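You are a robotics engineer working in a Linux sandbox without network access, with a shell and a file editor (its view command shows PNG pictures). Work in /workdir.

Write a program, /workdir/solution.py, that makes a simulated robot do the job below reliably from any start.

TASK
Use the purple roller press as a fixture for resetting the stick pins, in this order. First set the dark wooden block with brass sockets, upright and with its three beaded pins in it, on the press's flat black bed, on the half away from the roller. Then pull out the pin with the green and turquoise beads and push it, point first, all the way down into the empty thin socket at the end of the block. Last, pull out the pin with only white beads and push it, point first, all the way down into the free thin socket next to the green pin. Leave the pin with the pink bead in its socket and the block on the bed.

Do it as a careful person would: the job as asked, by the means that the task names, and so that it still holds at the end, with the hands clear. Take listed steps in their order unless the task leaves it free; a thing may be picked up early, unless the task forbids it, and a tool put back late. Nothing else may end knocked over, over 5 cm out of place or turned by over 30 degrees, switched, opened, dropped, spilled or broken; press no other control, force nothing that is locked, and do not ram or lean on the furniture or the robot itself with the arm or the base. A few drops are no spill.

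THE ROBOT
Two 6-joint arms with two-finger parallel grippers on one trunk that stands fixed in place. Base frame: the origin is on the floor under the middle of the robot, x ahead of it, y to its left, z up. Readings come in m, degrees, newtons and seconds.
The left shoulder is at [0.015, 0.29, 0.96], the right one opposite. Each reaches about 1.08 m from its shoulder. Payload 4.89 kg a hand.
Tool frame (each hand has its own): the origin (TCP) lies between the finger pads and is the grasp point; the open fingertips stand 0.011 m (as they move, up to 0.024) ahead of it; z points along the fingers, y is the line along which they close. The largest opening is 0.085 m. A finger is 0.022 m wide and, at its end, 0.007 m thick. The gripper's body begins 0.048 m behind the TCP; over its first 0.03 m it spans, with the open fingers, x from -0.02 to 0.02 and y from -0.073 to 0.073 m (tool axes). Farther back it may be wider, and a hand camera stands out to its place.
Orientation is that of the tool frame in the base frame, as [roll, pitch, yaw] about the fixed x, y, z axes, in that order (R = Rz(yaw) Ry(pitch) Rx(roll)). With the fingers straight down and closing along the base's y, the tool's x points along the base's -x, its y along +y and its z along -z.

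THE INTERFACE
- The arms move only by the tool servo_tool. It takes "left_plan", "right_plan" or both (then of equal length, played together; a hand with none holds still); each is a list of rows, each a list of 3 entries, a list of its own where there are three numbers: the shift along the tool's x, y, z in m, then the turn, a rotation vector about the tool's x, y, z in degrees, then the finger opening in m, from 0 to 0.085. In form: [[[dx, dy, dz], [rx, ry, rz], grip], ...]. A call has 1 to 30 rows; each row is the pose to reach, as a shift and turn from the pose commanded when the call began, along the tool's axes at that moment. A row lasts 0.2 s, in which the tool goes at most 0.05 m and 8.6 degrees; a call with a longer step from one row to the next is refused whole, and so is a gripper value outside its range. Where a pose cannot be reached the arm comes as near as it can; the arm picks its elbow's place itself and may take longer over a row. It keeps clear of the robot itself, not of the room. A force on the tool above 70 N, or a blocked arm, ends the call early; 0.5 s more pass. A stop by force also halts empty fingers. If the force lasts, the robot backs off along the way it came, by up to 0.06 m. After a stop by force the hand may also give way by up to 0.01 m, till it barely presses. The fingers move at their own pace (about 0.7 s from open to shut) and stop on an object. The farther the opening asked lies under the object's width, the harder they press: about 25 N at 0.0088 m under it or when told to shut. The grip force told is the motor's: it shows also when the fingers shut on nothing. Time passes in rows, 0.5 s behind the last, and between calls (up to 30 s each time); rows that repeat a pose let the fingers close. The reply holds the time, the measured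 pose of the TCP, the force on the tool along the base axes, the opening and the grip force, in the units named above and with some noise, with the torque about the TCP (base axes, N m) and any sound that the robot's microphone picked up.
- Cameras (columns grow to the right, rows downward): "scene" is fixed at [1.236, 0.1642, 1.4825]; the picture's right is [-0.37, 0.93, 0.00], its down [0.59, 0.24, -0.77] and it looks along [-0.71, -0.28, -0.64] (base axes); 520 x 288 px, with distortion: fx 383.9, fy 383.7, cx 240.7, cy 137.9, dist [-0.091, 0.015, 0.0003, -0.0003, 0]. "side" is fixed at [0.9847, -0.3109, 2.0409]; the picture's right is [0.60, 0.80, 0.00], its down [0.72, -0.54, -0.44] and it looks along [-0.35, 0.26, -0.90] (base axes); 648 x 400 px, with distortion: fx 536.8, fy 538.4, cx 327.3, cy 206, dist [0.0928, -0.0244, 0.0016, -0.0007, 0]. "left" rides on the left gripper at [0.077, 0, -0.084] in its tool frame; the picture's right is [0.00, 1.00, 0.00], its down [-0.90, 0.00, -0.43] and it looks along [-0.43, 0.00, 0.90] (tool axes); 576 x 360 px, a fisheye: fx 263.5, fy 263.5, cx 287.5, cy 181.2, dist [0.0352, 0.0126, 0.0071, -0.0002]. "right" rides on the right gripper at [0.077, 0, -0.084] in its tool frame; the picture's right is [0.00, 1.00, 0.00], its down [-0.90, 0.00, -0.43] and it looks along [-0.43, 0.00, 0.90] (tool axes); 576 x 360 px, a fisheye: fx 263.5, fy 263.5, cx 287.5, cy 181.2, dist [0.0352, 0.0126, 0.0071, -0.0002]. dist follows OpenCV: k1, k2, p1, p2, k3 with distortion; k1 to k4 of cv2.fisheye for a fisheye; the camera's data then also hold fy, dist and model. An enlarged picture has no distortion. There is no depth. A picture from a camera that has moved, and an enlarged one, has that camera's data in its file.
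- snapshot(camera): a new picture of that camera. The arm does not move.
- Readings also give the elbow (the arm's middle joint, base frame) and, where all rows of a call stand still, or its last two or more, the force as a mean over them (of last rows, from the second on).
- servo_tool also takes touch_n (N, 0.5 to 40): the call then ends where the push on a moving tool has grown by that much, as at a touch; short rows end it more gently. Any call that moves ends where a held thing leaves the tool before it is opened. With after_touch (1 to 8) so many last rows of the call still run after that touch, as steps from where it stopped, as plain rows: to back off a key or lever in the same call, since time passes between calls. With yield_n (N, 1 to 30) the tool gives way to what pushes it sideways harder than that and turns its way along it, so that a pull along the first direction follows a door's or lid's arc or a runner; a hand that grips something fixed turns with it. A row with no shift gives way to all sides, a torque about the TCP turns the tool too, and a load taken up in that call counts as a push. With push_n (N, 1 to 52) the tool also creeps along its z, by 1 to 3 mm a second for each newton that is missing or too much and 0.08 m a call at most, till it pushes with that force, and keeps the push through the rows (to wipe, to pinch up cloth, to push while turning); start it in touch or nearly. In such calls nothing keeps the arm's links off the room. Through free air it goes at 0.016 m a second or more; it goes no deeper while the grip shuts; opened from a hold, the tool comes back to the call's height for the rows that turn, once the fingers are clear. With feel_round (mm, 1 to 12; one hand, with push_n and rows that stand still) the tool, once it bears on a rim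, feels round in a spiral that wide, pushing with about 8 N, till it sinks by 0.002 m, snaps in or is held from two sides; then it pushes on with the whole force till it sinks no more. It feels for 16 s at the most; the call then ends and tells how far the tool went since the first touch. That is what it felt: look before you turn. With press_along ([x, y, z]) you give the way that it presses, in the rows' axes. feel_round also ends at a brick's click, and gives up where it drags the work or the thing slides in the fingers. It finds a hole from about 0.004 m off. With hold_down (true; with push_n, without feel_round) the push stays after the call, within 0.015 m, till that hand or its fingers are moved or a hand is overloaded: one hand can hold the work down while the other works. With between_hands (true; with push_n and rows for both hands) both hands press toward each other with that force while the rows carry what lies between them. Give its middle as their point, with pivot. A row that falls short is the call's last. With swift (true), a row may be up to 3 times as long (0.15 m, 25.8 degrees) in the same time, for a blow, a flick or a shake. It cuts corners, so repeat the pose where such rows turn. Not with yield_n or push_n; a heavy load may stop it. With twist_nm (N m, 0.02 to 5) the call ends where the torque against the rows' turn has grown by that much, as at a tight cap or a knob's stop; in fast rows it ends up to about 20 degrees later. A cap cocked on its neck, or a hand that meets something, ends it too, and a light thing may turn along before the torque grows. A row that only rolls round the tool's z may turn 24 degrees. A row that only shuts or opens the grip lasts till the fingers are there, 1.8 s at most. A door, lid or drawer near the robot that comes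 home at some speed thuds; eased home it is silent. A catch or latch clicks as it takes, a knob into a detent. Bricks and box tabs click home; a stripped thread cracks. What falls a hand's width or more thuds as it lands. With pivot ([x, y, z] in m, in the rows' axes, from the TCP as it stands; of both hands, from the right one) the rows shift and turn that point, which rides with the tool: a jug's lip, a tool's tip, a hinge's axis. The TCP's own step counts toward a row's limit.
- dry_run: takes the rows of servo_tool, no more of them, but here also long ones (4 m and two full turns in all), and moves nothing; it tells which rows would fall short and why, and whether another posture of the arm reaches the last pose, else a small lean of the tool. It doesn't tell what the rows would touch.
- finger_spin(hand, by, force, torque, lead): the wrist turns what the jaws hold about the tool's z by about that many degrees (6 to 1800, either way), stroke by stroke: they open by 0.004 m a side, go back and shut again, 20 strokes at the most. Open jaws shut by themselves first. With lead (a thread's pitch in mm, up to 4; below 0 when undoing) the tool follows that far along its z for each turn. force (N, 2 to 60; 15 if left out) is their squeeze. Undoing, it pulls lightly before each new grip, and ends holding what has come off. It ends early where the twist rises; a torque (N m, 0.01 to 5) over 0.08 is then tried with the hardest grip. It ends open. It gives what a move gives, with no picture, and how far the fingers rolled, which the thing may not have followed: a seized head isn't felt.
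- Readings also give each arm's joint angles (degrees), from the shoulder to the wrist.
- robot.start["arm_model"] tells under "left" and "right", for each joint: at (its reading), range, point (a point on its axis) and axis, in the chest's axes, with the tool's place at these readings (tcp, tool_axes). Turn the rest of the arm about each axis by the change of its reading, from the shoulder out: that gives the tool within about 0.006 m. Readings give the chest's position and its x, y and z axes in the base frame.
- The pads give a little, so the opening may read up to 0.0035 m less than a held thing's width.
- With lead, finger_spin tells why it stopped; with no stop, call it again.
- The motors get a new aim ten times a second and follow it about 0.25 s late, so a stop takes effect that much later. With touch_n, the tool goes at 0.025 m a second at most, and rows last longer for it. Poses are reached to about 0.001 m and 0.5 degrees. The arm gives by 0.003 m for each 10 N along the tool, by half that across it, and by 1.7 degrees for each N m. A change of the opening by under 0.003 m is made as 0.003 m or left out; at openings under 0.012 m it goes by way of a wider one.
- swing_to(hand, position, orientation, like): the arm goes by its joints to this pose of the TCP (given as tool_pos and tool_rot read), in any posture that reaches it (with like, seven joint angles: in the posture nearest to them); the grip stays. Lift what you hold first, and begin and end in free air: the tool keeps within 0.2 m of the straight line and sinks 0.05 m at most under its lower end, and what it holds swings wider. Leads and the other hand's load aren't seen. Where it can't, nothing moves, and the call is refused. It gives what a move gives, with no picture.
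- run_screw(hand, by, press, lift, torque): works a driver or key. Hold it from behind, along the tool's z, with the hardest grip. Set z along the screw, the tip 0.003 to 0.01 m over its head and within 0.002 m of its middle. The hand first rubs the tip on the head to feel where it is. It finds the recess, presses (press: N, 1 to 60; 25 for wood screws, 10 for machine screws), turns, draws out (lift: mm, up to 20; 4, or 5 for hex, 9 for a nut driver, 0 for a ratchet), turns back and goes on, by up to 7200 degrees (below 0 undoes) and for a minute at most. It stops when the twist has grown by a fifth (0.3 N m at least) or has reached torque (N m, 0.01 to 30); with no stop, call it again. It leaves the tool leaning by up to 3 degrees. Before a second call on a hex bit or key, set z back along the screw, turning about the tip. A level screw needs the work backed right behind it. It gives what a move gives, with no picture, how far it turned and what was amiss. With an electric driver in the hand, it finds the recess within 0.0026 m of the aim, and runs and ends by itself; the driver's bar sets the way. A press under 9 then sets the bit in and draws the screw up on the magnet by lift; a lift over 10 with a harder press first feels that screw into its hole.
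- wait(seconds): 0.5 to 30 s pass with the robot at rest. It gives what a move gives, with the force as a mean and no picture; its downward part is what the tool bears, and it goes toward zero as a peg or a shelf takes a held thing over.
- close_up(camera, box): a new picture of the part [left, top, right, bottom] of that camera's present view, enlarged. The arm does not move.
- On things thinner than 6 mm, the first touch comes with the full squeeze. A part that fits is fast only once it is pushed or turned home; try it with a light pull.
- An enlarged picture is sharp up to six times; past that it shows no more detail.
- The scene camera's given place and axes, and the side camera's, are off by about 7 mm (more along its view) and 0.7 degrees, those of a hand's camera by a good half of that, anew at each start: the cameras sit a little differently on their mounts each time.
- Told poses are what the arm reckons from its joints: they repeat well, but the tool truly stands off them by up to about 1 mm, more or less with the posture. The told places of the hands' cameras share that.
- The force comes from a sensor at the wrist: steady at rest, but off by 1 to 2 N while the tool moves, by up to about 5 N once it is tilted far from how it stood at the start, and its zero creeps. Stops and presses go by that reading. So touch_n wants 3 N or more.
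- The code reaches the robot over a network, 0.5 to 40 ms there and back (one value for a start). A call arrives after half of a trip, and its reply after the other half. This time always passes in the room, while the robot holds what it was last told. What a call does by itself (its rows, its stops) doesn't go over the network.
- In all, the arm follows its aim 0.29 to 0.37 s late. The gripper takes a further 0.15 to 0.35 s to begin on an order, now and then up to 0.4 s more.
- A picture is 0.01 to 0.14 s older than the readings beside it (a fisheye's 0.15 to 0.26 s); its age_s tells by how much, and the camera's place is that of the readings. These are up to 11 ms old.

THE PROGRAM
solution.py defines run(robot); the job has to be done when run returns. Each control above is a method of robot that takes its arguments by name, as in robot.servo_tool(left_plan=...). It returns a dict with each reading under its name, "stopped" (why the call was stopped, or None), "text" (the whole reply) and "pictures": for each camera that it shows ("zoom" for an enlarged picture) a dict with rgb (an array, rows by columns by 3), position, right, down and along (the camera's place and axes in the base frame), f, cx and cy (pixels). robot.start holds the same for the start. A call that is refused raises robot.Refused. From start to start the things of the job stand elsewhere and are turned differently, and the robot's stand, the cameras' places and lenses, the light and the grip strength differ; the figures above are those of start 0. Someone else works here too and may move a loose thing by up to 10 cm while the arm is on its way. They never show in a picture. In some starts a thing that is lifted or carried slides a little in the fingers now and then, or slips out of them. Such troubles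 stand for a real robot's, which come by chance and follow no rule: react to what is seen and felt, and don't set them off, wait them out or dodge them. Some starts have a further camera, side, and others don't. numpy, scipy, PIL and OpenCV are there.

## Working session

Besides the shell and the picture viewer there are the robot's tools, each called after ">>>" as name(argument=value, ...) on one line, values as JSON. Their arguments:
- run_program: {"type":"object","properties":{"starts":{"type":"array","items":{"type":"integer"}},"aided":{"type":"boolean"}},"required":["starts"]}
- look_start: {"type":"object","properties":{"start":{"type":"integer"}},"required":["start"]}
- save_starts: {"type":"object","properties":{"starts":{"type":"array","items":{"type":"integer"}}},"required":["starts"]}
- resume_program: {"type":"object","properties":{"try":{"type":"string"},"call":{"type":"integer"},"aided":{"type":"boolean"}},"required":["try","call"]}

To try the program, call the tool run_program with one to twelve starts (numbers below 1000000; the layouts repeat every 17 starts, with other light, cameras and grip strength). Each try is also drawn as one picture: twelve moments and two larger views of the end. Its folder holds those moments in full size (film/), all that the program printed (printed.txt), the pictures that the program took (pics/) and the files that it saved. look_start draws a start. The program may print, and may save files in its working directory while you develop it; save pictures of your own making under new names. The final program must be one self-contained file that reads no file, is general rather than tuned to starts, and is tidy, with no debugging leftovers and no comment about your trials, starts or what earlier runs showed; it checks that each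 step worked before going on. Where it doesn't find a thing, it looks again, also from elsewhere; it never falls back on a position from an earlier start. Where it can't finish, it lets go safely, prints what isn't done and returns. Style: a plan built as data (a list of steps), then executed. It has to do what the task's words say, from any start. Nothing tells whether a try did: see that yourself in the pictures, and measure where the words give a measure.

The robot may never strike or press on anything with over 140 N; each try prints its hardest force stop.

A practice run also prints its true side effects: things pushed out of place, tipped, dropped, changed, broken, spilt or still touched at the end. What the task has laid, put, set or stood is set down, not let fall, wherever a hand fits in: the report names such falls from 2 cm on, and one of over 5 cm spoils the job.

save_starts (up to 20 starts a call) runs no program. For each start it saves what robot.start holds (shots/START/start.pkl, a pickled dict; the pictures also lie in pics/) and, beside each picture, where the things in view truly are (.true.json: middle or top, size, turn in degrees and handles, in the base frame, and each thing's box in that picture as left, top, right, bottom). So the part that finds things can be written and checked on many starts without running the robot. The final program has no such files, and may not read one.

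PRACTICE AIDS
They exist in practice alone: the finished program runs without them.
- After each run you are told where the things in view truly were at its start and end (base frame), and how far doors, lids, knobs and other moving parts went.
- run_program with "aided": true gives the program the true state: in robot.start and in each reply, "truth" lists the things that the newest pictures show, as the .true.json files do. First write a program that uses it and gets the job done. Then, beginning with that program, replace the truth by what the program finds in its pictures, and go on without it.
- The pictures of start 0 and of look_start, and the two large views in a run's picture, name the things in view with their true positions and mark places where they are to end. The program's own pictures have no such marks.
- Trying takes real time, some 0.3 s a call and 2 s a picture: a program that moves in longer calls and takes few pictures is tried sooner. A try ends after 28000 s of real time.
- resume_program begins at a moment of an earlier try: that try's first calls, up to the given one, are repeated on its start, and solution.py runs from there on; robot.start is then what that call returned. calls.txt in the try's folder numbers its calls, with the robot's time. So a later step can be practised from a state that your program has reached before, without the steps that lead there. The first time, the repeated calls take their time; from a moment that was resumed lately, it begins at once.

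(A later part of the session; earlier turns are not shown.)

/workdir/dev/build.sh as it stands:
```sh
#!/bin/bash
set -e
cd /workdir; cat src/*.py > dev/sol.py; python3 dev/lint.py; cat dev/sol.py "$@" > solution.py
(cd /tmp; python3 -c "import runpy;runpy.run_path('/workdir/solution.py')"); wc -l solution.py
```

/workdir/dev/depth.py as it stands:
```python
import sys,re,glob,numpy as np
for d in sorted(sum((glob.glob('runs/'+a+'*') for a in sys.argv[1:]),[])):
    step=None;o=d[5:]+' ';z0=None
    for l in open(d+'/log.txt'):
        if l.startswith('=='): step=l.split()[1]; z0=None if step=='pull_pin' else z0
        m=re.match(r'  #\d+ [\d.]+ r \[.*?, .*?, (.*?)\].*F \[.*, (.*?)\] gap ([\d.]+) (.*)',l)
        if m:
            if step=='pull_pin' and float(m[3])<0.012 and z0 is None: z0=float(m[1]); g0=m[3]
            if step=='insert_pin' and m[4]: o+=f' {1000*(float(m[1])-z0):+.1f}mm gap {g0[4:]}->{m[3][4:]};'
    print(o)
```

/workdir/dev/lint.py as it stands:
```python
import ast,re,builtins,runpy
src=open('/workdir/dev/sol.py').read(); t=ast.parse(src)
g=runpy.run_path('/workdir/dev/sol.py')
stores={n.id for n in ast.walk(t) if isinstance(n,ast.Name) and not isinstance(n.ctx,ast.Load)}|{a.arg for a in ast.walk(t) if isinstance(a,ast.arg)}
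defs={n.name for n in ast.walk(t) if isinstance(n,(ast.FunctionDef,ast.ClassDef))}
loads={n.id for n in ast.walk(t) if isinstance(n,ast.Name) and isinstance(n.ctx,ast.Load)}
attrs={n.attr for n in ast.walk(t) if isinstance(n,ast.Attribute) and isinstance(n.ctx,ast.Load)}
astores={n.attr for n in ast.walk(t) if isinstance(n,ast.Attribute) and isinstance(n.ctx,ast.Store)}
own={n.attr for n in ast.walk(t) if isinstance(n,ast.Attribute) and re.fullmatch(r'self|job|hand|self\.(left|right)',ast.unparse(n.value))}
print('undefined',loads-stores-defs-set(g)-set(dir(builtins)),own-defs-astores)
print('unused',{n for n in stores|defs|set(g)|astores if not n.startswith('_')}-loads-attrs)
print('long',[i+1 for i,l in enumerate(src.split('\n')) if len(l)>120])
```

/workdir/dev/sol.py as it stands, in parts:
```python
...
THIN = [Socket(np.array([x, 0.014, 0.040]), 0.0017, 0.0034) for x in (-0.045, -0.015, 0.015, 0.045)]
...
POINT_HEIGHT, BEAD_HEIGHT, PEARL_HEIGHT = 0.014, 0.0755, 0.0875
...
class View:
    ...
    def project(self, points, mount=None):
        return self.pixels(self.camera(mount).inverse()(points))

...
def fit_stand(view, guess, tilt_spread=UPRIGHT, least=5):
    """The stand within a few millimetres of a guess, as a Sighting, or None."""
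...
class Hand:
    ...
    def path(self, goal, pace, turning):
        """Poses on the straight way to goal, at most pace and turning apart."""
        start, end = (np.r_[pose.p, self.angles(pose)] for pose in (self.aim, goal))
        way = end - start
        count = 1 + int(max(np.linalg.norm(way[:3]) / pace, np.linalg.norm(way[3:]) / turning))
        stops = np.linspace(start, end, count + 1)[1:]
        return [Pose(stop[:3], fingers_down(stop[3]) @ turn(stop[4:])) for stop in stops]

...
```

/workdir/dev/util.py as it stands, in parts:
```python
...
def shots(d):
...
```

>>> run_program(starts=[273,276,279,281,282,285,287,288])

```text
start 273: the program ran to its end; ended at 184 s after 125 calls; force stops 0; side effects: none; picture: runs/017_start273/film.png
truly, at the start (base frame, m): stick pin stand middle [0.782, -0.319, 0.78], turned -151.0 degrees; bed of the roller press top [0.664, 0.137, 0.812], turned -45.0 degrees; beaded stick pin middle [0.777, -0.34, 0.812], turned -151.0 degrees; narrow socket of the pin stand top [0.75, -0.353, 0.774], turned -151.0 degrees; beaded stick pin middle [0.829, -0.311, 0.812], turned -151.0 degrees; narrow socket of the pin stand top [0.776, -0.339, 0.774], turned -151.0 degrees; press bed middle [0.672, 0.145, 0.806], slid to 0.0 (shut 0.0, open 0.165); sprung roller yoke middle [0.73, 0.203, 0.853], slid to -0.0 (shut 0.0, open 0.009); press crank middle [0.814, 0.12, 0.833], turned to 0.0 degrees (shut 0.0, open 360.0); press roller middle [0.73, 0.203, 0.832], turned to -0.0 degrees (shut 0.0, open 360.0); roller press middle [0.732, 0.202, 0.843], turned -45.0 degrees; sponge middle [0.495, 0.142, 0.776]; spray bottle trigger middle [0.441, 0.241, 0.985], turned to -0.0 degrees (shut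 0.0, open 20.0); beaded stick pin middle [0.803, -0.325, 0.812], turned -151.0 degrees; leaf charm middle [0.892, 0.019, 0.765], turned -106.0 degrees; spray bottle middle [0.431, 0.276, 0.895], turned 105.0 degrees
truly, at the end (base frame, m): stick pin stand middle [0.64, 0.113, 0.832], turned -45.0 degrees; bed of the roller press top [0.664, 0.137, 0.812], turned -45.0 degrees; beaded stick pin middle [0.682, 0.09, 0.864], turned -55.0 degrees; narrow socket of the pin stand top [0.681, 0.091, 0.826], turned -45.0 degrees; beaded stick pin middle [0.658, 0.113, 0.864], turned -42.0 degrees; narrow socket of the pin stand top [0.66, 0.112, 0.826], turned -45.0 degrees; spray bottle trigger middle [0.441, 0.241, 0.985], turned to -0.0 degrees (shut 0.0, open 20.0); beaded stick pin middle [0.639, 0.136, 0.864], turned -45.0 degrees; sprung roller yoke middle [0.73, 0.203, 0.853], slid to -0.0 (shut 0.0, open 0.009); spray bottle middle [0.431, 0.276, 0.895], turned 105.0 degrees; press roller middle [0.73, 0.203, 0.832], turned to -0.0 degrees (shut 0.0, open 360.0); press bed middle [0.672, 0.145, 0.806], slid to 0.0 (shut 0.0, open 0.165); roller press middle [0.732, 0.202, 0.843], turned -45.0 degrees; press crank middle [0.814, 0.12, 0.833], turned to 0.0 degrees (shut 0.0, open 360.0); sponge middle [0.495, 0.142, 0.776]; chain-nose pliers middle [0.579, 0.428, 0.764], turned 37.0 degrees
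truly, parts that move: press bed slides from 0 (shut) to 165 (open) mm: 0 at the start, 0 to 0 on the way, 0 at the end; sprung roller yoke slides from 0 (shut) to 9 (open) mm: -0 at the start, -0 to -0 on the way, -0 at the end; press crank turns from 0 (shut) to 360 (open) degrees: 0 at the start, 0 to 0 on the way, 0 at the end; press roller turns from 0 (shut) to 360 (open) degrees: -0 at the start, -0 to -0 on the way, -0 at the end; spray bottle trigger turns from 0 (shut) to 20 (open) degrees: -0 at the start, -0 to -0 on the way, -0 at the end; pliers arm turns from 0 (shut) to 26 (open) degrees: -0 at the start, -0 to -0 on the way, -0 at the end
Done: the block is on the bed, with the green pin at its end and the white pin next to that.

start 276: the program ran to its end; ended at 182 s after 123 calls; force stops 0; side effects: none; picture: runs/017_start276/film.png
truly, at the start (base frame, m): stick pin stand middle [0.709, -0.172, 0.78], turned 76.0 degrees; bed of the roller press top [0.628, 0.102, 0.812], turned -45.0 degrees; beaded stick pin middle [0.697, -0.154, 0.812], turned 76.0 degrees; narrow socket of the pin stand top [0.706, -0.125, 0.774], turned 76.0 degrees; beaded stick pin middle [0.683, -0.212, 0.812], turned 76.0 degrees; narrow socket of the pin stand top [0.699, -0.154, 0.774], turned 76.0 degrees; spray bottle trigger middle [0.405, 0.205, 0.985], turned to -0.0 degrees (shut 0.0, open 20.0); sprung roller yoke middle [0.695, 0.168, 0.853], slid to -0.0 (shut 0.0, open 0.009); press roller middle [0.695, 0.168, 0.832], turned to -0.0 degrees (shut 0.0, open 360.0); press bed middle [0.637, 0.11, 0.806], slid to 0.0 (shut 0.0, open 0.165); roller press middle [0.696, 0.167, 0.843], turned -45.0 degrees; press crank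 middle [0.779, 0.084, 0.833], turned to 0.0 degrees (shut 0.0, open 360.0); spray bottle middle [0.396, 0.241, 0.895], turned 105.0 degrees; sponge middle [0.46, 0.106, 0.776]; beaded stick pin middle [0.69, -0.183, 0.812], turned 76.0 degrees; chain-nose pliers middle [0.544, 0.393, 0.764], turned 37.0 degrees
truly, at the end (base frame, m): stick pin stand middle [0.605, 0.078, 0.832], turned -45.0 degrees; bed of the roller press top [0.628, 0.102, 0.812], turned -45.0 degrees; beaded stick pin middle [0.647, 0.057, 0.864], turned -46.0 degrees; narrow socket of the pin stand top [0.647, 0.056, 0.826], turned -45.0 degrees; beaded stick pin middle [0.624, 0.078, 0.864], turned -47.0 degrees; narrow socket of the pin stand top [0.626, 0.077, 0.826], turned -45.0 degrees; spray bottle trigger middle [0.405, 0.205, 0.985], turned to -0.0 degrees (shut 0.0, open 20.0); beaded stick pin middle [0.605, 0.1, 0.864], turned -44.0 degrees; sprung roller yoke middle [0.695, 0.168, 0.853], slid to -0.0 (shut 0.0, open 0.009); spray bottle middle [0.396, 0.241, 0.895], turned 105.0 degrees; press roller middle [0.695, 0.168, 0.832], turned to -0.0 degrees (shut 0.0, open 360.0); press bed middle [0.637, 0.11, 0.806], slid to 0.0 (shut 0.0, open 0.165); roller press middle [0.696, 0.167, 0.843], turned -45.0 degrees; press crank middle [0.779, 0.084, 0.833], turned to 0.0 degrees (shut 0.0, open 360.0); sponge middle [0.46, 0.106, 0.776]; chain-nose pliers middle [0.544, 0.393, 0.764], turned 37.0 degrees
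truly, parts that move: spray bottle trigger turns from 0 (shut) to 20 (open) degrees: -0 at the start, -0 to -0 on the way, -0 at the end; sprung roller yoke slides from 0 (shut) to 9 (open) mm: -0 at the start, -0 to -0 on the way, -0 at the end; press roller turns from 0 (shut) to 360 (open) degrees: -0 at the start, -0 to -0 on the way, -0 at the end; press bed slides from 0 (shut) to 165 (open) mm: 0 at the start, 0 to 0 on the way, 0 at the end; press crank turns from 0 (shut) to 360 (open) degrees: 0 at the start, 0 to 0 on the way, 0 at the end; pliers arm turns from 0 (shut) to 26 (open) degrees: -0 at the start, -0 to -0 on the way, -0 at the end
Done: the block is on the bed, with the green pin at its end and the white pin next to that.

start 279: the program ran to its end; ended at 190 s after 124 calls; force stops 0; side effects: none; picture: runs/017_start279/film.png
truly, at the start (base frame, m): stick pin stand middle [0.695, 0.004, 0.78], turned -122.0 degrees; bed of the roller press top [0.664, 0.207, 0.812], turned -45.0 degrees; beaded stick pin middle [0.7, -0.017, 0.812], turned -122.0 degrees; narrow socket of the pin stand top [0.683, -0.042, 0.774], turned -122.0 degrees; beaded stick pin middle [0.732, 0.033, 0.812], turned -122.0 degrees; narrow socket of the pin stand top [0.699, -0.017, 0.774], turned -122.0 degrees; sprung roller yoke middle [0.73, 0.274, 0.853], slid to -0.0 (shut 0.0, open 0.009); press roller middle [0.73, 0.274, 0.832], turned to -0.0 degrees (shut 0.0, open 360.0); roller press middle [0.732, 0.272, 0.843], turned -45.0 degrees; spray bottle trigger middle [0.441, 0.311, 0.985], turned to -0.0 degrees (shut 0.0, open 20.0); press bed middle [0.672, 0.216, 0.806], slid to 0.0 (shut 0.0, open 0.165); press crank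 middle [0.814, 0.19, 0.833], turned to 0.0 degrees (shut 0.0, open 360.0); spray bottle middle [0.431, 0.346, 0.895], turned 105.0 degrees; chain-nose pliers middle [0.579, 0.499, 0.764], turned 37.0 degrees; pliers arm middle [0.551, 0.51, 0.764], turned to -0.0 degrees (shut 0.0, open 26.0); sponge middle [0.495, 0.212, 0.776]
truly, at the end (base frame, m): stick pin stand middle [0.641, 0.184, 0.832], turned -45.0 degrees; bed of the roller press top [0.664, 0.207, 0.812], turned -45.0 degrees; beaded stick pin middle [0.682, 0.163, 0.864], turned -73.0 degrees; narrow socket of the pin stand top [0.683, 0.163, 0.826], turned -45.0 degrees; beaded stick pin middle [0.66, 0.184, 0.864], turned -47.0 degrees; narrow socket of the pin stand top [0.662, 0.184, 0.826], turned -45.0 degrees; spray bottle trigger middle [0.441, 0.311, 0.985], turned to -0.0 degrees (shut 0.0, open 20.0); beaded stick pin middle [0.641, 0.207, 0.864], turned -44.0 degrees; sprung roller yoke middle [0.73, 0.274, 0.853], slid to -0.0 (shut 0.0, open 0.009); spray bottle middle [0.431, 0.346, 0.895], turned 105.0 degrees; press roller middle [0.73, 0.274, 0.832], turned to -0.0 degrees (shut 0.0, open 360.0); press bed middle [0.672, 0.216, 0.806], slid to 0.0 (shut 0.0, open 0.165); roller press middle [0.732, 0.272, 0.843], turned -45.0 degrees; press crank middle [0.814, 0.19, 0.833], turned to 0.0 degrees (shut 0.0, open 360.0); sponge middle [0.495, 0.212, 0.776]; chain-nose pliers middle [0.579, 0.499, 0.764], turned 37.0 degrees
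truly, parts that move: sprung roller yoke slides from 0 (shut) to 9 (open) mm: -0 at the start, -0 to -0 on the way, -0 at the end; press roller turns from 0 (shut) to 360 (open) degrees: -0 at the start, -0 to -0 on the way, -0 at the end; spray bottle trigger turns from 0 (shut) to 20 (open) degrees: -0 at the start, -0 to -0 on the way, -0 at the end; press bed slides from 0 (shut) to 165 (open) mm: 0 at the start, 0 to 0 on the way, 0 at the end; press crank turns from 0 (shut) to 360 (open) degrees: 0 at the start, 0 to 0 on the way, 0 at the end; pliers arm turns from 0 (shut) to 26 (open) degrees: -0 at the start, -0 to -0 on the way, -0 at the end
Done: the block is on the bed, with the green pin at its end and the white pin next to that.

start 281: the program ran to its end; ended at 175 s after 118 calls; force stops 0; side effects: none; picture: runs/017_start281/film.png
truly, at the start (base frame, m): stick pin stand middle [0.674, -0.152, 0.78], turned 145.0 degrees; bed of the roller press top [0.593, 0.137, 0.812], turned -45.0 degrees; beaded stick pin middle [0.653, -0.156, 0.812], turned 145.0 degrees; narrow socket of the pin stand top [0.629, -0.137, 0.774], turned 145.0 degrees; beaded stick pin middle [0.701, -0.191, 0.812], turned 145.0 degrees; narrow socket of the pin stand top [0.654, -0.155, 0.774], turned 145.0 degrees; spray bottle trigger middle [0.366, 0.24, 0.985], turned to -0.0 degrees (shut 0.0, open 20.0); beaded stick pin middle [0.677, -0.174, 0.812], turned 145.0 degrees; sprung roller yoke middle [0.66, 0.203, 0.853], slid to -0.0 (shut 0.0, open 0.009); press bed middle [0.602, 0.145, 0.806], slid to 0.0 (shut 0.0, open 0.165); press roller middle [0.66, 0.203, 0.832], turned to -0.0 degrees (shut 0.0, open 360.0); roller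 press middle [0.661, 0.202, 0.843], turned -45.0 degrees; press crank middle [0.743, 0.119, 0.833], turned to 0.0 degrees (shut 0.0, open 360.0); sponge middle [0.424, 0.141, 0.776]; rubber stamp middle [0.813, -0.318, 0.774], turned -45.0 degrees; spray bottle middle [0.361, 0.277, 0.895], turned 97.0 degrees
truly, at the end (base frame, m): stick pin stand middle [0.569, 0.114, 0.832], turned -46.0 degrees; bed of the roller press top [0.593, 0.137, 0.812], turned -45.0 degrees; beaded stick pin middle [0.611, 0.089, 0.864], turned -74.0 degrees; narrow socket of the pin stand top [0.61, 0.091, 0.826], turned -46.0 degrees; beaded stick pin middle [0.59, 0.111, 0.864], turned -73.0 degrees; narrow socket of the pin stand top [0.589, 0.113, 0.826], turned -46.0 degrees; spray bottle trigger middle [0.366, 0.24, 0.985], turned to -0.0 degrees (shut 0.0, open 20.0); beaded stick pin middle [0.568, 0.136, 0.864], turned -45.0 degrees; sprung roller yoke middle [0.66, 0.203, 0.853], slid to -0.0 (shut 0.0, open 0.009); spray bottle middle [0.361, 0.277, 0.895], turned 97.0 degrees; press roller middle [0.66, 0.203, 0.832], turned to -0.0 degrees (shut 0.0, open 360.0); press bed middle [0.602, 0.145, 0.806], slid to 0.0 (shut 0.0, open 0.165); roller press middle [0.661, 0.202, 0.843], turned -45.0 degrees; press crank middle [0.743, 0.119, 0.833], turned to 0.0 degrees (shut 0.0, open 360.0); sponge middle [0.424, 0.141, 0.776]; chain-nose pliers middle [0.508, 0.428, 0.764], turned 37.0 degrees
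truly, parts that move: spray bottle trigger turns from 0 (shut) to 20 (open) degrees: -0 at the start, -0 to -0 on the way, -0 at the end; sprung roller yoke slides from 0 (shut) to 9 (open) mm: -0 at the start, -0 to -0 on the way, -0 at the end; press bed slides from 0 (shut) to 165 (open) mm: 0 at the start, 0 to 0 on the way, 0 at the end; press roller turns from 0 (shut) to 360 (open) degrees: -0 at the start, -0 to -0 on the way, -0 at the end; press crank turns from 0 (shut) to 360 (open) degrees: 0 at the start, 0 to 0 on the way, 0 at the end; pliers arm turns from 0 (shut) to 26 (open) degrees: -0 at the start, -0 to -0 on the way, -0 at the end
Done: the block is on the bed, with the green pin at its end and the white pin next to that.

start 282: the program ran to its end; ended at 178 s after 121 calls; force stops 0; side effects: none; picture: runs/017_start282/film.png
truly, at the start (base frame, m): stick pin stand middle [0.837, -0.187, 0.78], turned 152.0 degrees; bed of the roller press top [0.664, 0.137, 0.812], turned -45.0 degrees; beaded stick pin middle [0.816, -0.194, 0.812], turned 152.0 degrees; narrow socket of the pin stand top [0.79, -0.178, 0.774], turned 152.0 degrees; beaded stick pin middle [0.869, -0.222, 0.812], turned 152.0 degrees; narrow socket of the pin stand top [0.817, -0.192, 0.774], turned 152.0 degrees; sprung roller yoke middle [0.73, 0.203, 0.853], slid to -0.0 (shut 0.0, open 0.009); press roller middle [0.73, 0.203, 0.832], turned to -0.0 degrees (shut 0.0, open 360.0); roller press middle [0.732, 0.202, 0.843], turned -45.0 degrees; spray bottle trigger middle [0.441, 0.241, 0.985], turned to -0.0 degrees (shut 0.0, open 20.0); press bed middle [0.672, 0.145, 0.806], slid to 0.0 (shut 0.0, open 0.165); press crank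 middle [0.814, 0.12, 0.833], turned to 0.0 degrees (shut 0.0, open 360.0); spray bottle middle [0.431, 0.276, 0.895], turned 105.0 degrees; sponge middle [0.495, 0.142, 0.776]; chain-nose pliers middle [0.579, 0.428, 0.764], turned 37.0 degrees; pliers arm middle [0.551, 0.44, 0.764], turned to -0.0 degrees (shut 0.0, open 26.0)
truly, at the end (base frame, m): stick pin stand middle [0.641, 0.115, 0.832], turned -44.0 degrees; bed of the roller press top [0.664, 0.137, 0.812], turned -45.0 degrees; beaded stick pin middle [0.685, 0.093, 0.864], turned -54.0 degrees; narrow socket of the pin stand top [0.683, 0.093, 0.826], turned -44.0 degrees; beaded stick pin middle [0.66, 0.115, 0.864], turned -46.0 degrees; narrow socket of the pin stand top [0.662, 0.114, 0.826], turned -44.0 degrees; spray bottle trigger middle [0.441, 0.241, 0.985], turned to -0.0 degrees (shut 0.0, open 20.0); beaded stick pin middle [0.64, 0.137, 0.864], turned -45.0 degrees; sprung roller yoke middle [0.73, 0.203, 0.853], slid to -0.0 (shut 0.0, open 0.009); spray bottle middle [0.431, 0.276, 0.895], turned 105.0 degrees; press roller middle [0.73, 0.203, 0.832], turned to -0.0 degrees (shut 0.0, open 360.0); press bed middle [0.672, 0.145, 0.806], slid to 0.0 (shut 0.0, open 0.165); roller press middle [0.732, 0.202, 0.843], turned -45.0 degrees; press crank middle [0.814, 0.12, 0.833], turned to 0.0 degrees (shut 0.0, open 360.0); sponge middle [0.495, 0.142, 0.776]; chain-nose pliers middle [0.579, 0.428, 0.764], turned 37.0 degrees
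truly, parts that move: sprung roller yoke slides from 0 (shut) to 9 (open) mm: -0 at the start, -0 to -0 on the way, -0 at the end; press roller turns from 0 (shut) to 360 (open) degrees: -0 at the start, -0 to -0 on the way, -0 at the end; spray bottle trigger turns from 0 (shut) to 20 (open) degrees: -0 at the start, -0 to -0 on the way, -0 at the end; press bed slides from 0 (shut) to 165 (open) mm: 0 at the start, 0 to 0 on the way, 0 at the end; press crank turns from 0 (shut) to 360 (open) degrees: 0 at the start, 0 to 0 on the way, 0 at the end; pliers arm turns from 0 (shut) to 26 (open) degrees: -0 at the start, -0 to -0 on the way, -0 at the end
Done: the block is on the bed, with the green pin at its end and the white pin next to that.

start 285: the program ran to its end; ended at 186 s after 124 calls; force stops 0; side effects: none; picture: runs/017_start285/film.png
truly, at the start (base frame, m): stick pin stand middle [0.777, -0.139, 0.78], turned 146.0 degrees; bed of the roller press top [0.664, 0.208, 0.812], turned -45.0 degrees; beaded stick pin middle [0.756, -0.143, 0.812], turned 146.0 degrees; narrow socket of the pin stand top [0.732, -0.125, 0.774], turned 146.0 degrees; beaded stick pin middle [0.806, -0.177, 0.812], turned 146.0 degrees; narrow socket of the pin stand top [0.757, -0.142, 0.774], turned 146.0 degrees; spray bottle trigger middle [0.441, 0.311, 0.985], turned to -0.0 degrees (shut 0.0, open 20.0); press bed middle [0.672, 0.216, 0.806], slid to 0.0 (shut 0.0, open 0.165); sponge middle [0.495, 0.212, 0.776]; sprung roller yoke middle [0.73, 0.274, 0.853], slid to -0.0 (shut 0.0, open 0.009); press roller middle [0.73, 0.274, 0.832], turned to -0.0 degrees (shut 0.0, open 360.0); spray bottle middle [0.431, 0.347, 0.895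], turned 105.0 degrees; roller press middle [0.732, 0.273, 0.843], turned -45.0 degrees; press crank middle [0.814, 0.19, 0.833], turned to 0.0 degrees (shut 0.0, open 360.0); beaded stick pin middle [0.781, -0.16, 0.812], turned 146.0 degrees; leaf charm middle [0.892, 0.089, 0.765], turned -106.0 degrees
truly, at the end (base frame, m): stick pin stand middle [0.639, 0.183, 0.832], turned -45.0 degrees; bed of the roller press top [0.664, 0.208, 0.812], turned -45.0 degrees; beaded stick pin middle [0.68, 0.163, 0.864], turned -60.0 degrees; narrow socket of the pin stand top [0.681, 0.161, 0.826], turned -45.0 degrees; beaded stick pin middle [0.662, 0.183, 0.864], turned -46.0 degrees; narrow socket of the pin stand top [0.66, 0.182, 0.826], turned -45.0 degrees; spray bottle trigger middle [0.441, 0.311, 0.985], turned to -0.0 degrees (shut 0.0, open 20.0); beaded stick pin middle [0.637, 0.204, 0.864], turned -32.0 degrees; sprung roller yoke middle [0.73, 0.274, 0.853], slid to -0.0 (shut 0.0, open 0.009); spray bottle middle [0.431, 0.347, 0.895], turned 105.0 degrees; press roller middle [0.73, 0.274, 0.832], turned to -0.0 degrees (shut 0.0, open 360.0); press bed middle [0.672, 0.216, 0.806], slid to 0.0 (shut 0.0, open 0.165); roller press middle [0.732, 0.273, 0.843], turned -45.0 degrees; press crank middle [0.814, 0.19, 0.833], turned to 0.0 degrees (shut 0.0, open 360.0); sponge middle [0.495, 0.212, 0.776]; chain-nose pliers middle [0.579, 0.499, 0.764], turned 37.0 degrees
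truly, parts that move: spray bottle trigger turns from 0 (shut) to 20 (open) degrees: -0 at the start, -0 to -0 on the way, -0 at the end; press bed slides from 0 (shut) to 165 (open) mm: 0 at the start, 0 to 0 on the way, 0 at the end; sprung roller yoke slides from 0 (shut) to 9 (open) mm: -0 at the start, -0 to -0 on the way, -0 at the end; press roller turns from 0 (shut) to 360 (open) degrees: -0 at the start, -0 to -0 on the way, -0 at the end; press crank turns from 0 (shut) to 360 (open) degrees: 0 at the start, 0 to 0 on the way, 0 at the end; pliers arm turns from 0 (shut) to 26 (open) degrees: -0 at the start, -0 to -0 on the way, -0 at the end
Done: the block is on the bed, with the green pin at its end and the white pin next to that.

start 287: the program ran to its end; ended at 183 s after 124 calls; force stops 0; side effects: none; picture: runs/017_start287/film.png
truly, at the start (base frame, m): stick pin stand middle [0.665, -0.101, 0.78], turned -29.0 degrees; bed of the roller press top [0.664, 0.208, 0.812], turned -45.0 degrees; beaded stick pin middle [0.686, -0.094, 0.812], turned -29.0 degrees; narrow socket of the pin stand top [0.712, -0.11, 0.774], turned -29.0 degrees; beaded stick pin middle [0.634, -0.065, 0.812], turned -29.0 degrees; narrow socket of the pin stand top [0.685, -0.096, 0.774], turned -29.0 degrees; spray bottle trigger middle [0.441, 0.311, 0.985], turned to -0.0 degrees (shut 0.0, open 20.0); sprung roller yoke middle [0.73, 0.274, 0.853], slid to -0.0 (shut 0.0, open 0.009); press bed middle [0.672, 0.216, 0.806], slid to 0.0 (shut 0.0, open 0.165); press roller middle [0.73, 0.274, 0.832], turned to -0.0 degrees (shut 0.0, open 360.0); roller press middle [0.732, 0.273, 0.843], turned -45.0 degrees; spray bottle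 middle [0.431, 0.347, 0.895], turned 105.0 degrees; sponge middle [0.495, 0.212, 0.776]; press crank middle [0.814, 0.19, 0.833], turned to 0.0 degrees (shut 0.0, open 360.0); beaded stick pin middle [0.659, -0.08, 0.812], turned -29.0 degrees; chain-nose pliers middle [0.579, 0.499, 0.764], turned 37.0 degrees
truly, at the end (base frame, m): stick pin stand middle [0.64, 0.185, 0.832], turned -45.0 degrees; bed of the roller press top [0.664, 0.208, 0.812], turned -45.0 degrees; beaded stick pin middle [0.68, 0.162, 0.864], turned -47.0 degrees; narrow socket of the pin stand top [0.682, 0.163, 0.826], turned -45.0 degrees; beaded stick pin middle [0.659, 0.183, 0.864], turned -48.0 degrees; narrow socket of the pin stand top [0.66, 0.185, 0.826], turned -45.0 degrees; spray bottle trigger middle [0.441, 0.311, 0.985], turned to -0.0 degrees (shut 0.0, open 20.0); beaded stick pin middle [0.64, 0.207, 0.864], turned -45.0 degrees; sprung roller yoke middle [0.73, 0.274, 0.853], slid to -0.0 (shut 0.0, open 0.009); spray bottle middle [0.431, 0.347, 0.895], turned 105.0 degrees; press roller middle [0.73, 0.274, 0.832], turned to -0.0 degrees (shut 0.0, open 360.0); press bed middle [0.672, 0.216, 0.806], slid to 0.0 (shut 0.0, open 0.165); roller press middle [0.732, 0.273, 0.843], turned -45.0 degrees; press crank middle [0.814, 0.19, 0.833], turned to 0.0 degrees (shut 0.0, open 360.0); sponge middle [0.495, 0.212, 0.776]; chain-nose pliers middle [0.579, 0.499, 0.764], turned 37.0 degrees
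truly, parts that move: spray bottle trigger turns from 0 (shut) to 20 (open) degrees: -0 at the start, -0 to -0 on the way, -0 at the end; sprung roller yoke slides from 0 (shut) to 9 (open) mm: -0 at the start, -0 to -0 on the way, -0 at the end; press bed slides from 0 (shut) to 165 (open) mm: 0 at the start, 0 to 0 on the way, 0 at the end; press roller turns from 0 (shut) to 360 (open) degrees: -0 at the start, -0 to -0 on the way, -0 at the end; press crank turns from 0 (shut) to 360 (open) degrees: 0 at the start, 0 to 0 on the way, 0 at the end; pliers arm turns from 0 (shut) to 26 (open) degrees: -0 at the start, -0 to -0 on the way, -0 at the end
Done: the block is on the bed, with the green pin at its end and the white pin next to that.

start 288: the program ran to its end; ended at 182 s after 123 calls; force stops 0; side effects: none; picture: runs/017_start288/film.png
truly, at the start (base frame, m): stick pin stand middle [0.803, -0.255, 0.78], turned 108.0 degrees; bed of the roller press top [0.699, 0.172, 0.812], turned -45.0 degrees; beaded stick pin middle [0.783, -0.245, 0.812], turned 108.0 degrees; narrow socket of the pin stand top [0.776, -0.216, 0.774], turned 108.0 degrees; beaded stick pin middle [0.801, -0.303, 0.812], turned 108.0 degrees; narrow socket of the pin stand top [0.785, -0.245, 0.774], turned 108.0 degrees; press bed middle [0.708, 0.181, 0.806], slid to 0.0 (shut 0.0, open 0.165); sprung roller yoke middle [0.765, 0.239, 0.853], slid to -0.0 (shut 0.0, open 0.009); spray bottle trigger middle [0.476, 0.276, 0.985], turned to -0.0 degrees (shut 0.0, open 20.0); press roller middle [0.765, 0.239, 0.832], turned to -0.0 degrees (shut 0.0, open 360.0); sponge middle [0.53, 0.177, 0.776]; roller press middle [0.767, 0.237,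 0.843], turned -45.0 degrees; press crank middle [0.849, 0.155, 0.833], turned to 0.0 degrees (shut 0.0, open 360.0); beaded stick pin middle [0.793, -0.274, 0.812], turned 108.0 degrees; spray bottle middle [0.467, 0.311, 0.895], turned 105.0 degrees; leaf charm middle [0.928, 0.054, 0.765], turned -106.0 degrees
truly, at the end (base frame, m): stick pin stand middle [0.675, 0.15, 0.832], turned -45.0 degrees; bed of the roller press top [0.699, 0.172, 0.812], turned -45.0 degrees; beaded stick pin middle [0.719, 0.128, 0.865], turned -62.0 degrees; narrow socket of the pin stand top [0.717, 0.128, 0.826], turned -45.0 degrees; beaded stick pin middle [0.695, 0.149, 0.864], turned -67.0 degrees; narrow socket of the pin stand top [0.696, 0.149, 0.826], turned -45.0 degrees; spray bottle trigger middle [0.476, 0.276, 0.985], turned to -0.0 degrees (shut 0.0, open 20.0); beaded stick pin middle [0.676, 0.172, 0.864], turned -45.0 degrees; sprung roller yoke middle [0.765, 0.239, 0.853], slid to -0.0 (shut 0.0, open 0.009); spray bottle middle [0.467, 0.311, 0.895], turned 105.0 degrees; press roller middle [0.765, 0.239, 0.832], turned to -0.0 degrees (shut 0.0, open 360.0); press bed middle [0.708, 0.181, 0.806], slid to 0.0 (shut 0.0, open 0.165); roller press middle [0.767, 0.237, 0.843], turned -45.0 degrees; press crank middle [0.849, 0.155, 0.833], turned to 0.0 degrees (shut 0.0, open 360.0); sponge middle [0.53, 0.177, 0.776]; chain-nose pliers middle [0.614, 0.463, 0.764], turned 37.0 degrees
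truly, parts that move: press bed slides from 0 (shut) to 165 (open) mm: 0 at the start, 0 to 0 on the way, 0 at the end; sprung roller yoke slides from 0 (shut) to 9 (open) mm: -0 at the start, -0 to -0 on the way, -0 at the end; spray bottle trigger turns from 0 (shut) to 20 (open) degrees: -0 at the start, -0 to -0 on the way, -0 at the end; press roller turns from 0 (shut) to 360 (open) degrees: -0 at the start, -0 to -0 on the way, -0 at the end; press crank turns from 0 (shut) to 360 (open) degrees: 0 at the start, 0 to 0 on the way, 0 at the end; pliers arm turns from 0 (shut) to 26 (open) degrees: -0 at the start, -0 to -0 on the way, -0 at the end
Done: the block is on the bed, with the green pin at its end and the white pin next to that.
```

```bash
cd /workdir; python3 dev/stats.py 017; for d in runs/017*; do grep "fit_press" $d/log.txt | sed 's/.*P\[//; s/ 0\.8[0-9 ]*\]//; s/ t0.*//' | tr '\n' '|'; echo; done
```

```text
017_start273 tab 0.768 looks 1 cal ('0.7594', '0.00007') head 0.86/0.16 shaft 0.97 0.68 none 0 few 5 sag [7.6] pins 0.8/4 0.6/1 0.1/0* 1.8/4 0.7/0 0.5/0* !! 0
017_start276 tab 0.762 looks 1 cal ('0.76', '0.00006') head 0.84/0.24 shaft 0.96 0.77 none 0 few 5 sag [2.7] pins 0.9/5 0.5/0 1.1/1* 1.4/4 0.2/0 0.2/0* !! 0
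017_start279 tab 0.756 looks 1 cal ('0.7603', '0.00003') head 0.84/0.18 shaft 0.92 0.71 none 0 few 5 sag [] pins 0.6/3 0.2/1 0.3/0* 1.3/4 0.4/0 0.1/0* !! 0
017_start281 tab 0.774 looks 1 cal ('0.7607', '0.00007') head 0.83/0.24 shaft 0.93 0.82 none 0 few 5 sag [] pins 0.1/2 0.6/0* 0.6/2 0.4/0* !! 0
017_start282 tab 0.762 looks 1 cal ('0.7608', '0.00011') head 0.85/0.18 shaft 0.95 0.79 none 0 few 5 sag [] pins 0.9/3 0.4/0 0.2/0* 0.7/0 0.2/0* !! 0
017_start285 tab 0.744 looks 1 cal ('0.7602', '0.00011') head 0.82/0.25 shaft 0.94 0.73 none 0 few 6 sag [1.9, 2.3] pins 0.8/4 0.3/0 0.5/1* 1.3/5 0.6/0 0.3/1* !! 0
017_start287 tab 0.768 looks 1 cal ('0.7611', '0.00008') head 0.75/0.17 shaft 0.93 0.77 none 0 few 5 sag [] pins 0.6/3 0.5/0 0.3/0* 0.2/3 0.4/0 0.5/0* !! 0
017_start288 tab 0.762 looks 1 cal ('0.7604', '0.00008') head 0.84/0.25 shaft 0.86 0.76 none 0 few 5 sag [5.9] pins 0.5/2 0.4/0 0.4/0* 0.6/4 0.4/0 0.4/1* !! 0
0.6095 0.0835 y45.1|0.6059 0.0856 y45.1|0.6059 0.0856 y45.1|0.6059 0.0856 y45.1|
0.5731 0.0476 y45.1|0.5745 0.0462 y45.7|0.5745 0.0462 y45.7|0.5752 0.0469 y45.0|
0.6087 0.1527 y45.0|0.6115 0.157  y44.6|0.6122 0.1563 y45.1|0.6122 0.1563 y45.0|
0.538  0.0819 y44.5|0.538  0.0833 y45.1|0.538  0.0833 y44.8|0.538  0.0833 y44.8|
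0.6101 0.0829 y45.2|0.6108 0.0836 y45.5|0.6108 0.0836 y45.5|0.6108 0.0836 y45.1|
0.6087 0.1514 y45.7|0.6086 0.1613 y46.6|0.6086 0.1613 y46.6|0.6078 0.162  y46.0|
0.6086 0.1542 y45.6|0.6022 0.162  y44.6|0.6022 0.162  y44.6|0.6022 0.162  y44.9|
0.6438 0.1186 y44.5|0.6481 0.1228 y45.1|0.6481 0.1228 y45.4|0.6481 0.1228 y45.3|
```

```bash
cd /workdir; python3 dev/depth.py 017; python3 - <<'EOF'
import sys; sys.path.insert(0,'dev')
from util import *
ims=[]
for d in ('runs/017_start288','runs/017_start287','runs/017_start273'):
    s=shots(d)[-1]; v=s['view'](); st=fit_stand(v,s['stand']).stand
    im=np.uint8(v.rgb[...,::-1]).copy()
    for k in THIN[1:]:
        for h in (BEAD_HEIGHT,PEARL_HEIGHT): cv2.circle(im,tuple(map(int,v.project(st(k.mouth*[1,1,0]+h*Z)))),2,(0,0,255),-1)
    ims.append(cv2.resize(im,(480,480),interpolation=cv2.INTER_AREA))
cv2.imwrite('dev/m.jpg',np.hstack(ims))
EOF
```

```text
017_start273  -0.3mm gap 88->85; -0.4mm gap 88->92;
017_start276  -0.2mm gap 94->94; -0.3mm gap 94->86;
017_start279  -0.4mm gap 87->91; -0.1mm gap 91->87;
017_start281  -0.3mm gap 88->91; -0.2mm gap 91->91;
017_start282  -0.5mm gap 88->88; +0.0mm gap 92->92;
017_start285  -0.5mm gap 91->87; -0.2mm gap 91->87;
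017_start287  +0.0mm gap 92->89; -0.4mm gap 92->89;
017_start288  -1.3mm gap 92->88; -1.1mm gap 92->92;
```

View /workdir/dev/m.jpg

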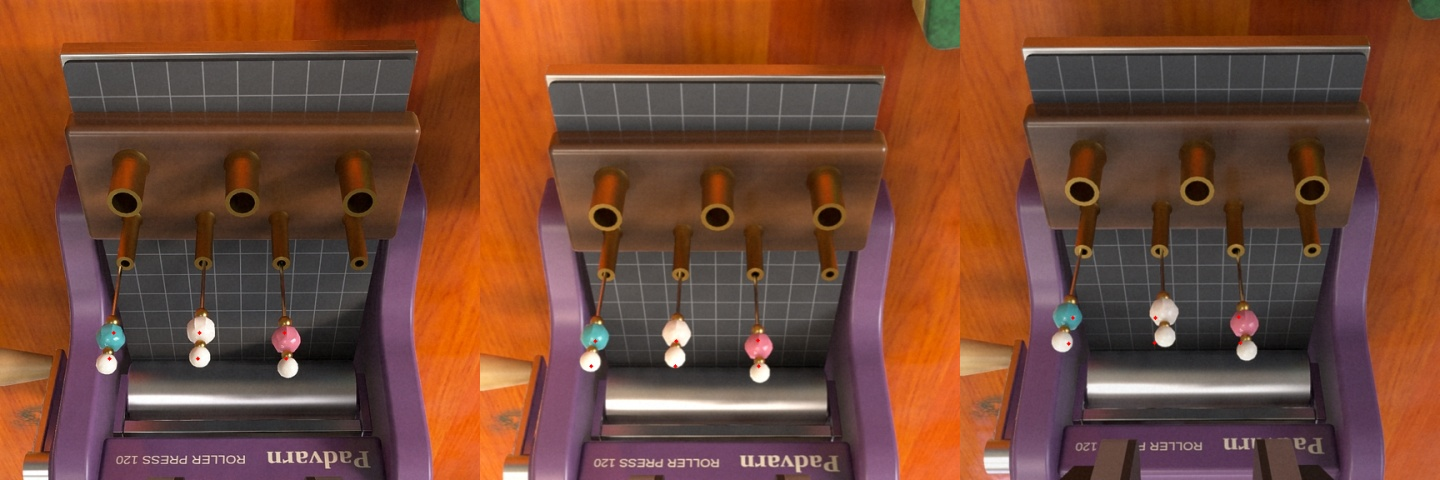

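```bash
cd /workdir; dev/build.sh; wc -l solution.py; grep -n "hook\|open(\|pickle\|imwrite\|\.save" solution.py; tail -60 solution.py
```

```text
undefined {'trouble'} set()
unused {'run'}
long []
1061 solution.py
1061 solution.py
            hand.rise(SURVEY_HEIGHT)

    def unfinished(self):
        """The parts of the job that have not been seen to be done."""
        parts = {"the block on the free half of the bed": self.seated(),
                 "the green pin in the end socket": self.in_place("green", 0),
                 "the white pin next to the green one": self.in_place("white", 1),
                 "the pink pin in its own socket": self.in_place("pink", 2)}
        return [part for part, done in parts.items() if not done]


# ---------------------------------------------------------------- the plan

Step = namedtuple("Step", "what action arguments unless back_to", defaults=((), None, "look over the table"))
CHECK = "check the block on the bed"

PLAN = [
    Step("look over the table", Job.survey),
    Step("find the block", Job.find_stand),
    Step("measure the block and tell its pins apart", Job.measure_stand),
    Step("find the press", Job.find_press, unless=Job.on_bed),
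    Step("point the left camera at the bed", Job.post_observer),
    Step("grasp the block", Job.grasp_stand, unless=Job.seated),
    Step("carry the block to the press", Job.carry_stand, unless=Job.seated),
    Step("set the block down on the bed", Job.lower_stand, unless=Job.seated),
    Step(CHECK, Job.inspect),
    Step("align the left camera on the block", Job.align_observer),
    Step("pull out the green pin", Job.pull_pin, ("green", 0), Job.in_place, CHECK),
    Step("push the green pin into the end socket", Job.insert_pin, ("green", 0), Job.in_place, CHECK),
    Step("check the green pin", Job.inspect, ("green",), back_to=CHECK),
    Step("pull out the white pin", Job.pull_pin, ("white", 1), Job.in_place, CHECK),
    Step("push the white pin into the socket next to it", Job.insert_pin, ("white", 1), Job.in_place, CHECK),
    Step("check all three pins", Job.inspect, ("green", "white", "pink"), back_to=CHECK),
    Step("take the hands away", Job.withdraw),
]
TRIES_PER_STEP = 5


def run(robot):
    job = Job(robot)
    names = [step.what for step in PLAN]
    index, failures = 0, Counter()
    while index < len(PLAN):
        step = PLAN[index]
        try:
            if not (step.unless and step.unless(job, *step.arguments)):
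                step.action(job, *step.arguments)
            index += 1
        except (Trouble, robot.Refused) as trouble:
            print(f"Could not {step.what}: {trouble}")
            with suppress(Trouble, robot.Refused):
                job.let_go()
            failures[index] += 1
            if failures[index] == TRIES_PER_STEP:
                with suppress(Trouble, robot.Refused):
                    job.withdraw()
                print("Not done: " + "; ".join(job.unfinished() or [step.what]))
                return
            index = names.index(step.back_to)
    print("Done: the block is on the bed, with the green pin at its end and the white pin next to that.")
```

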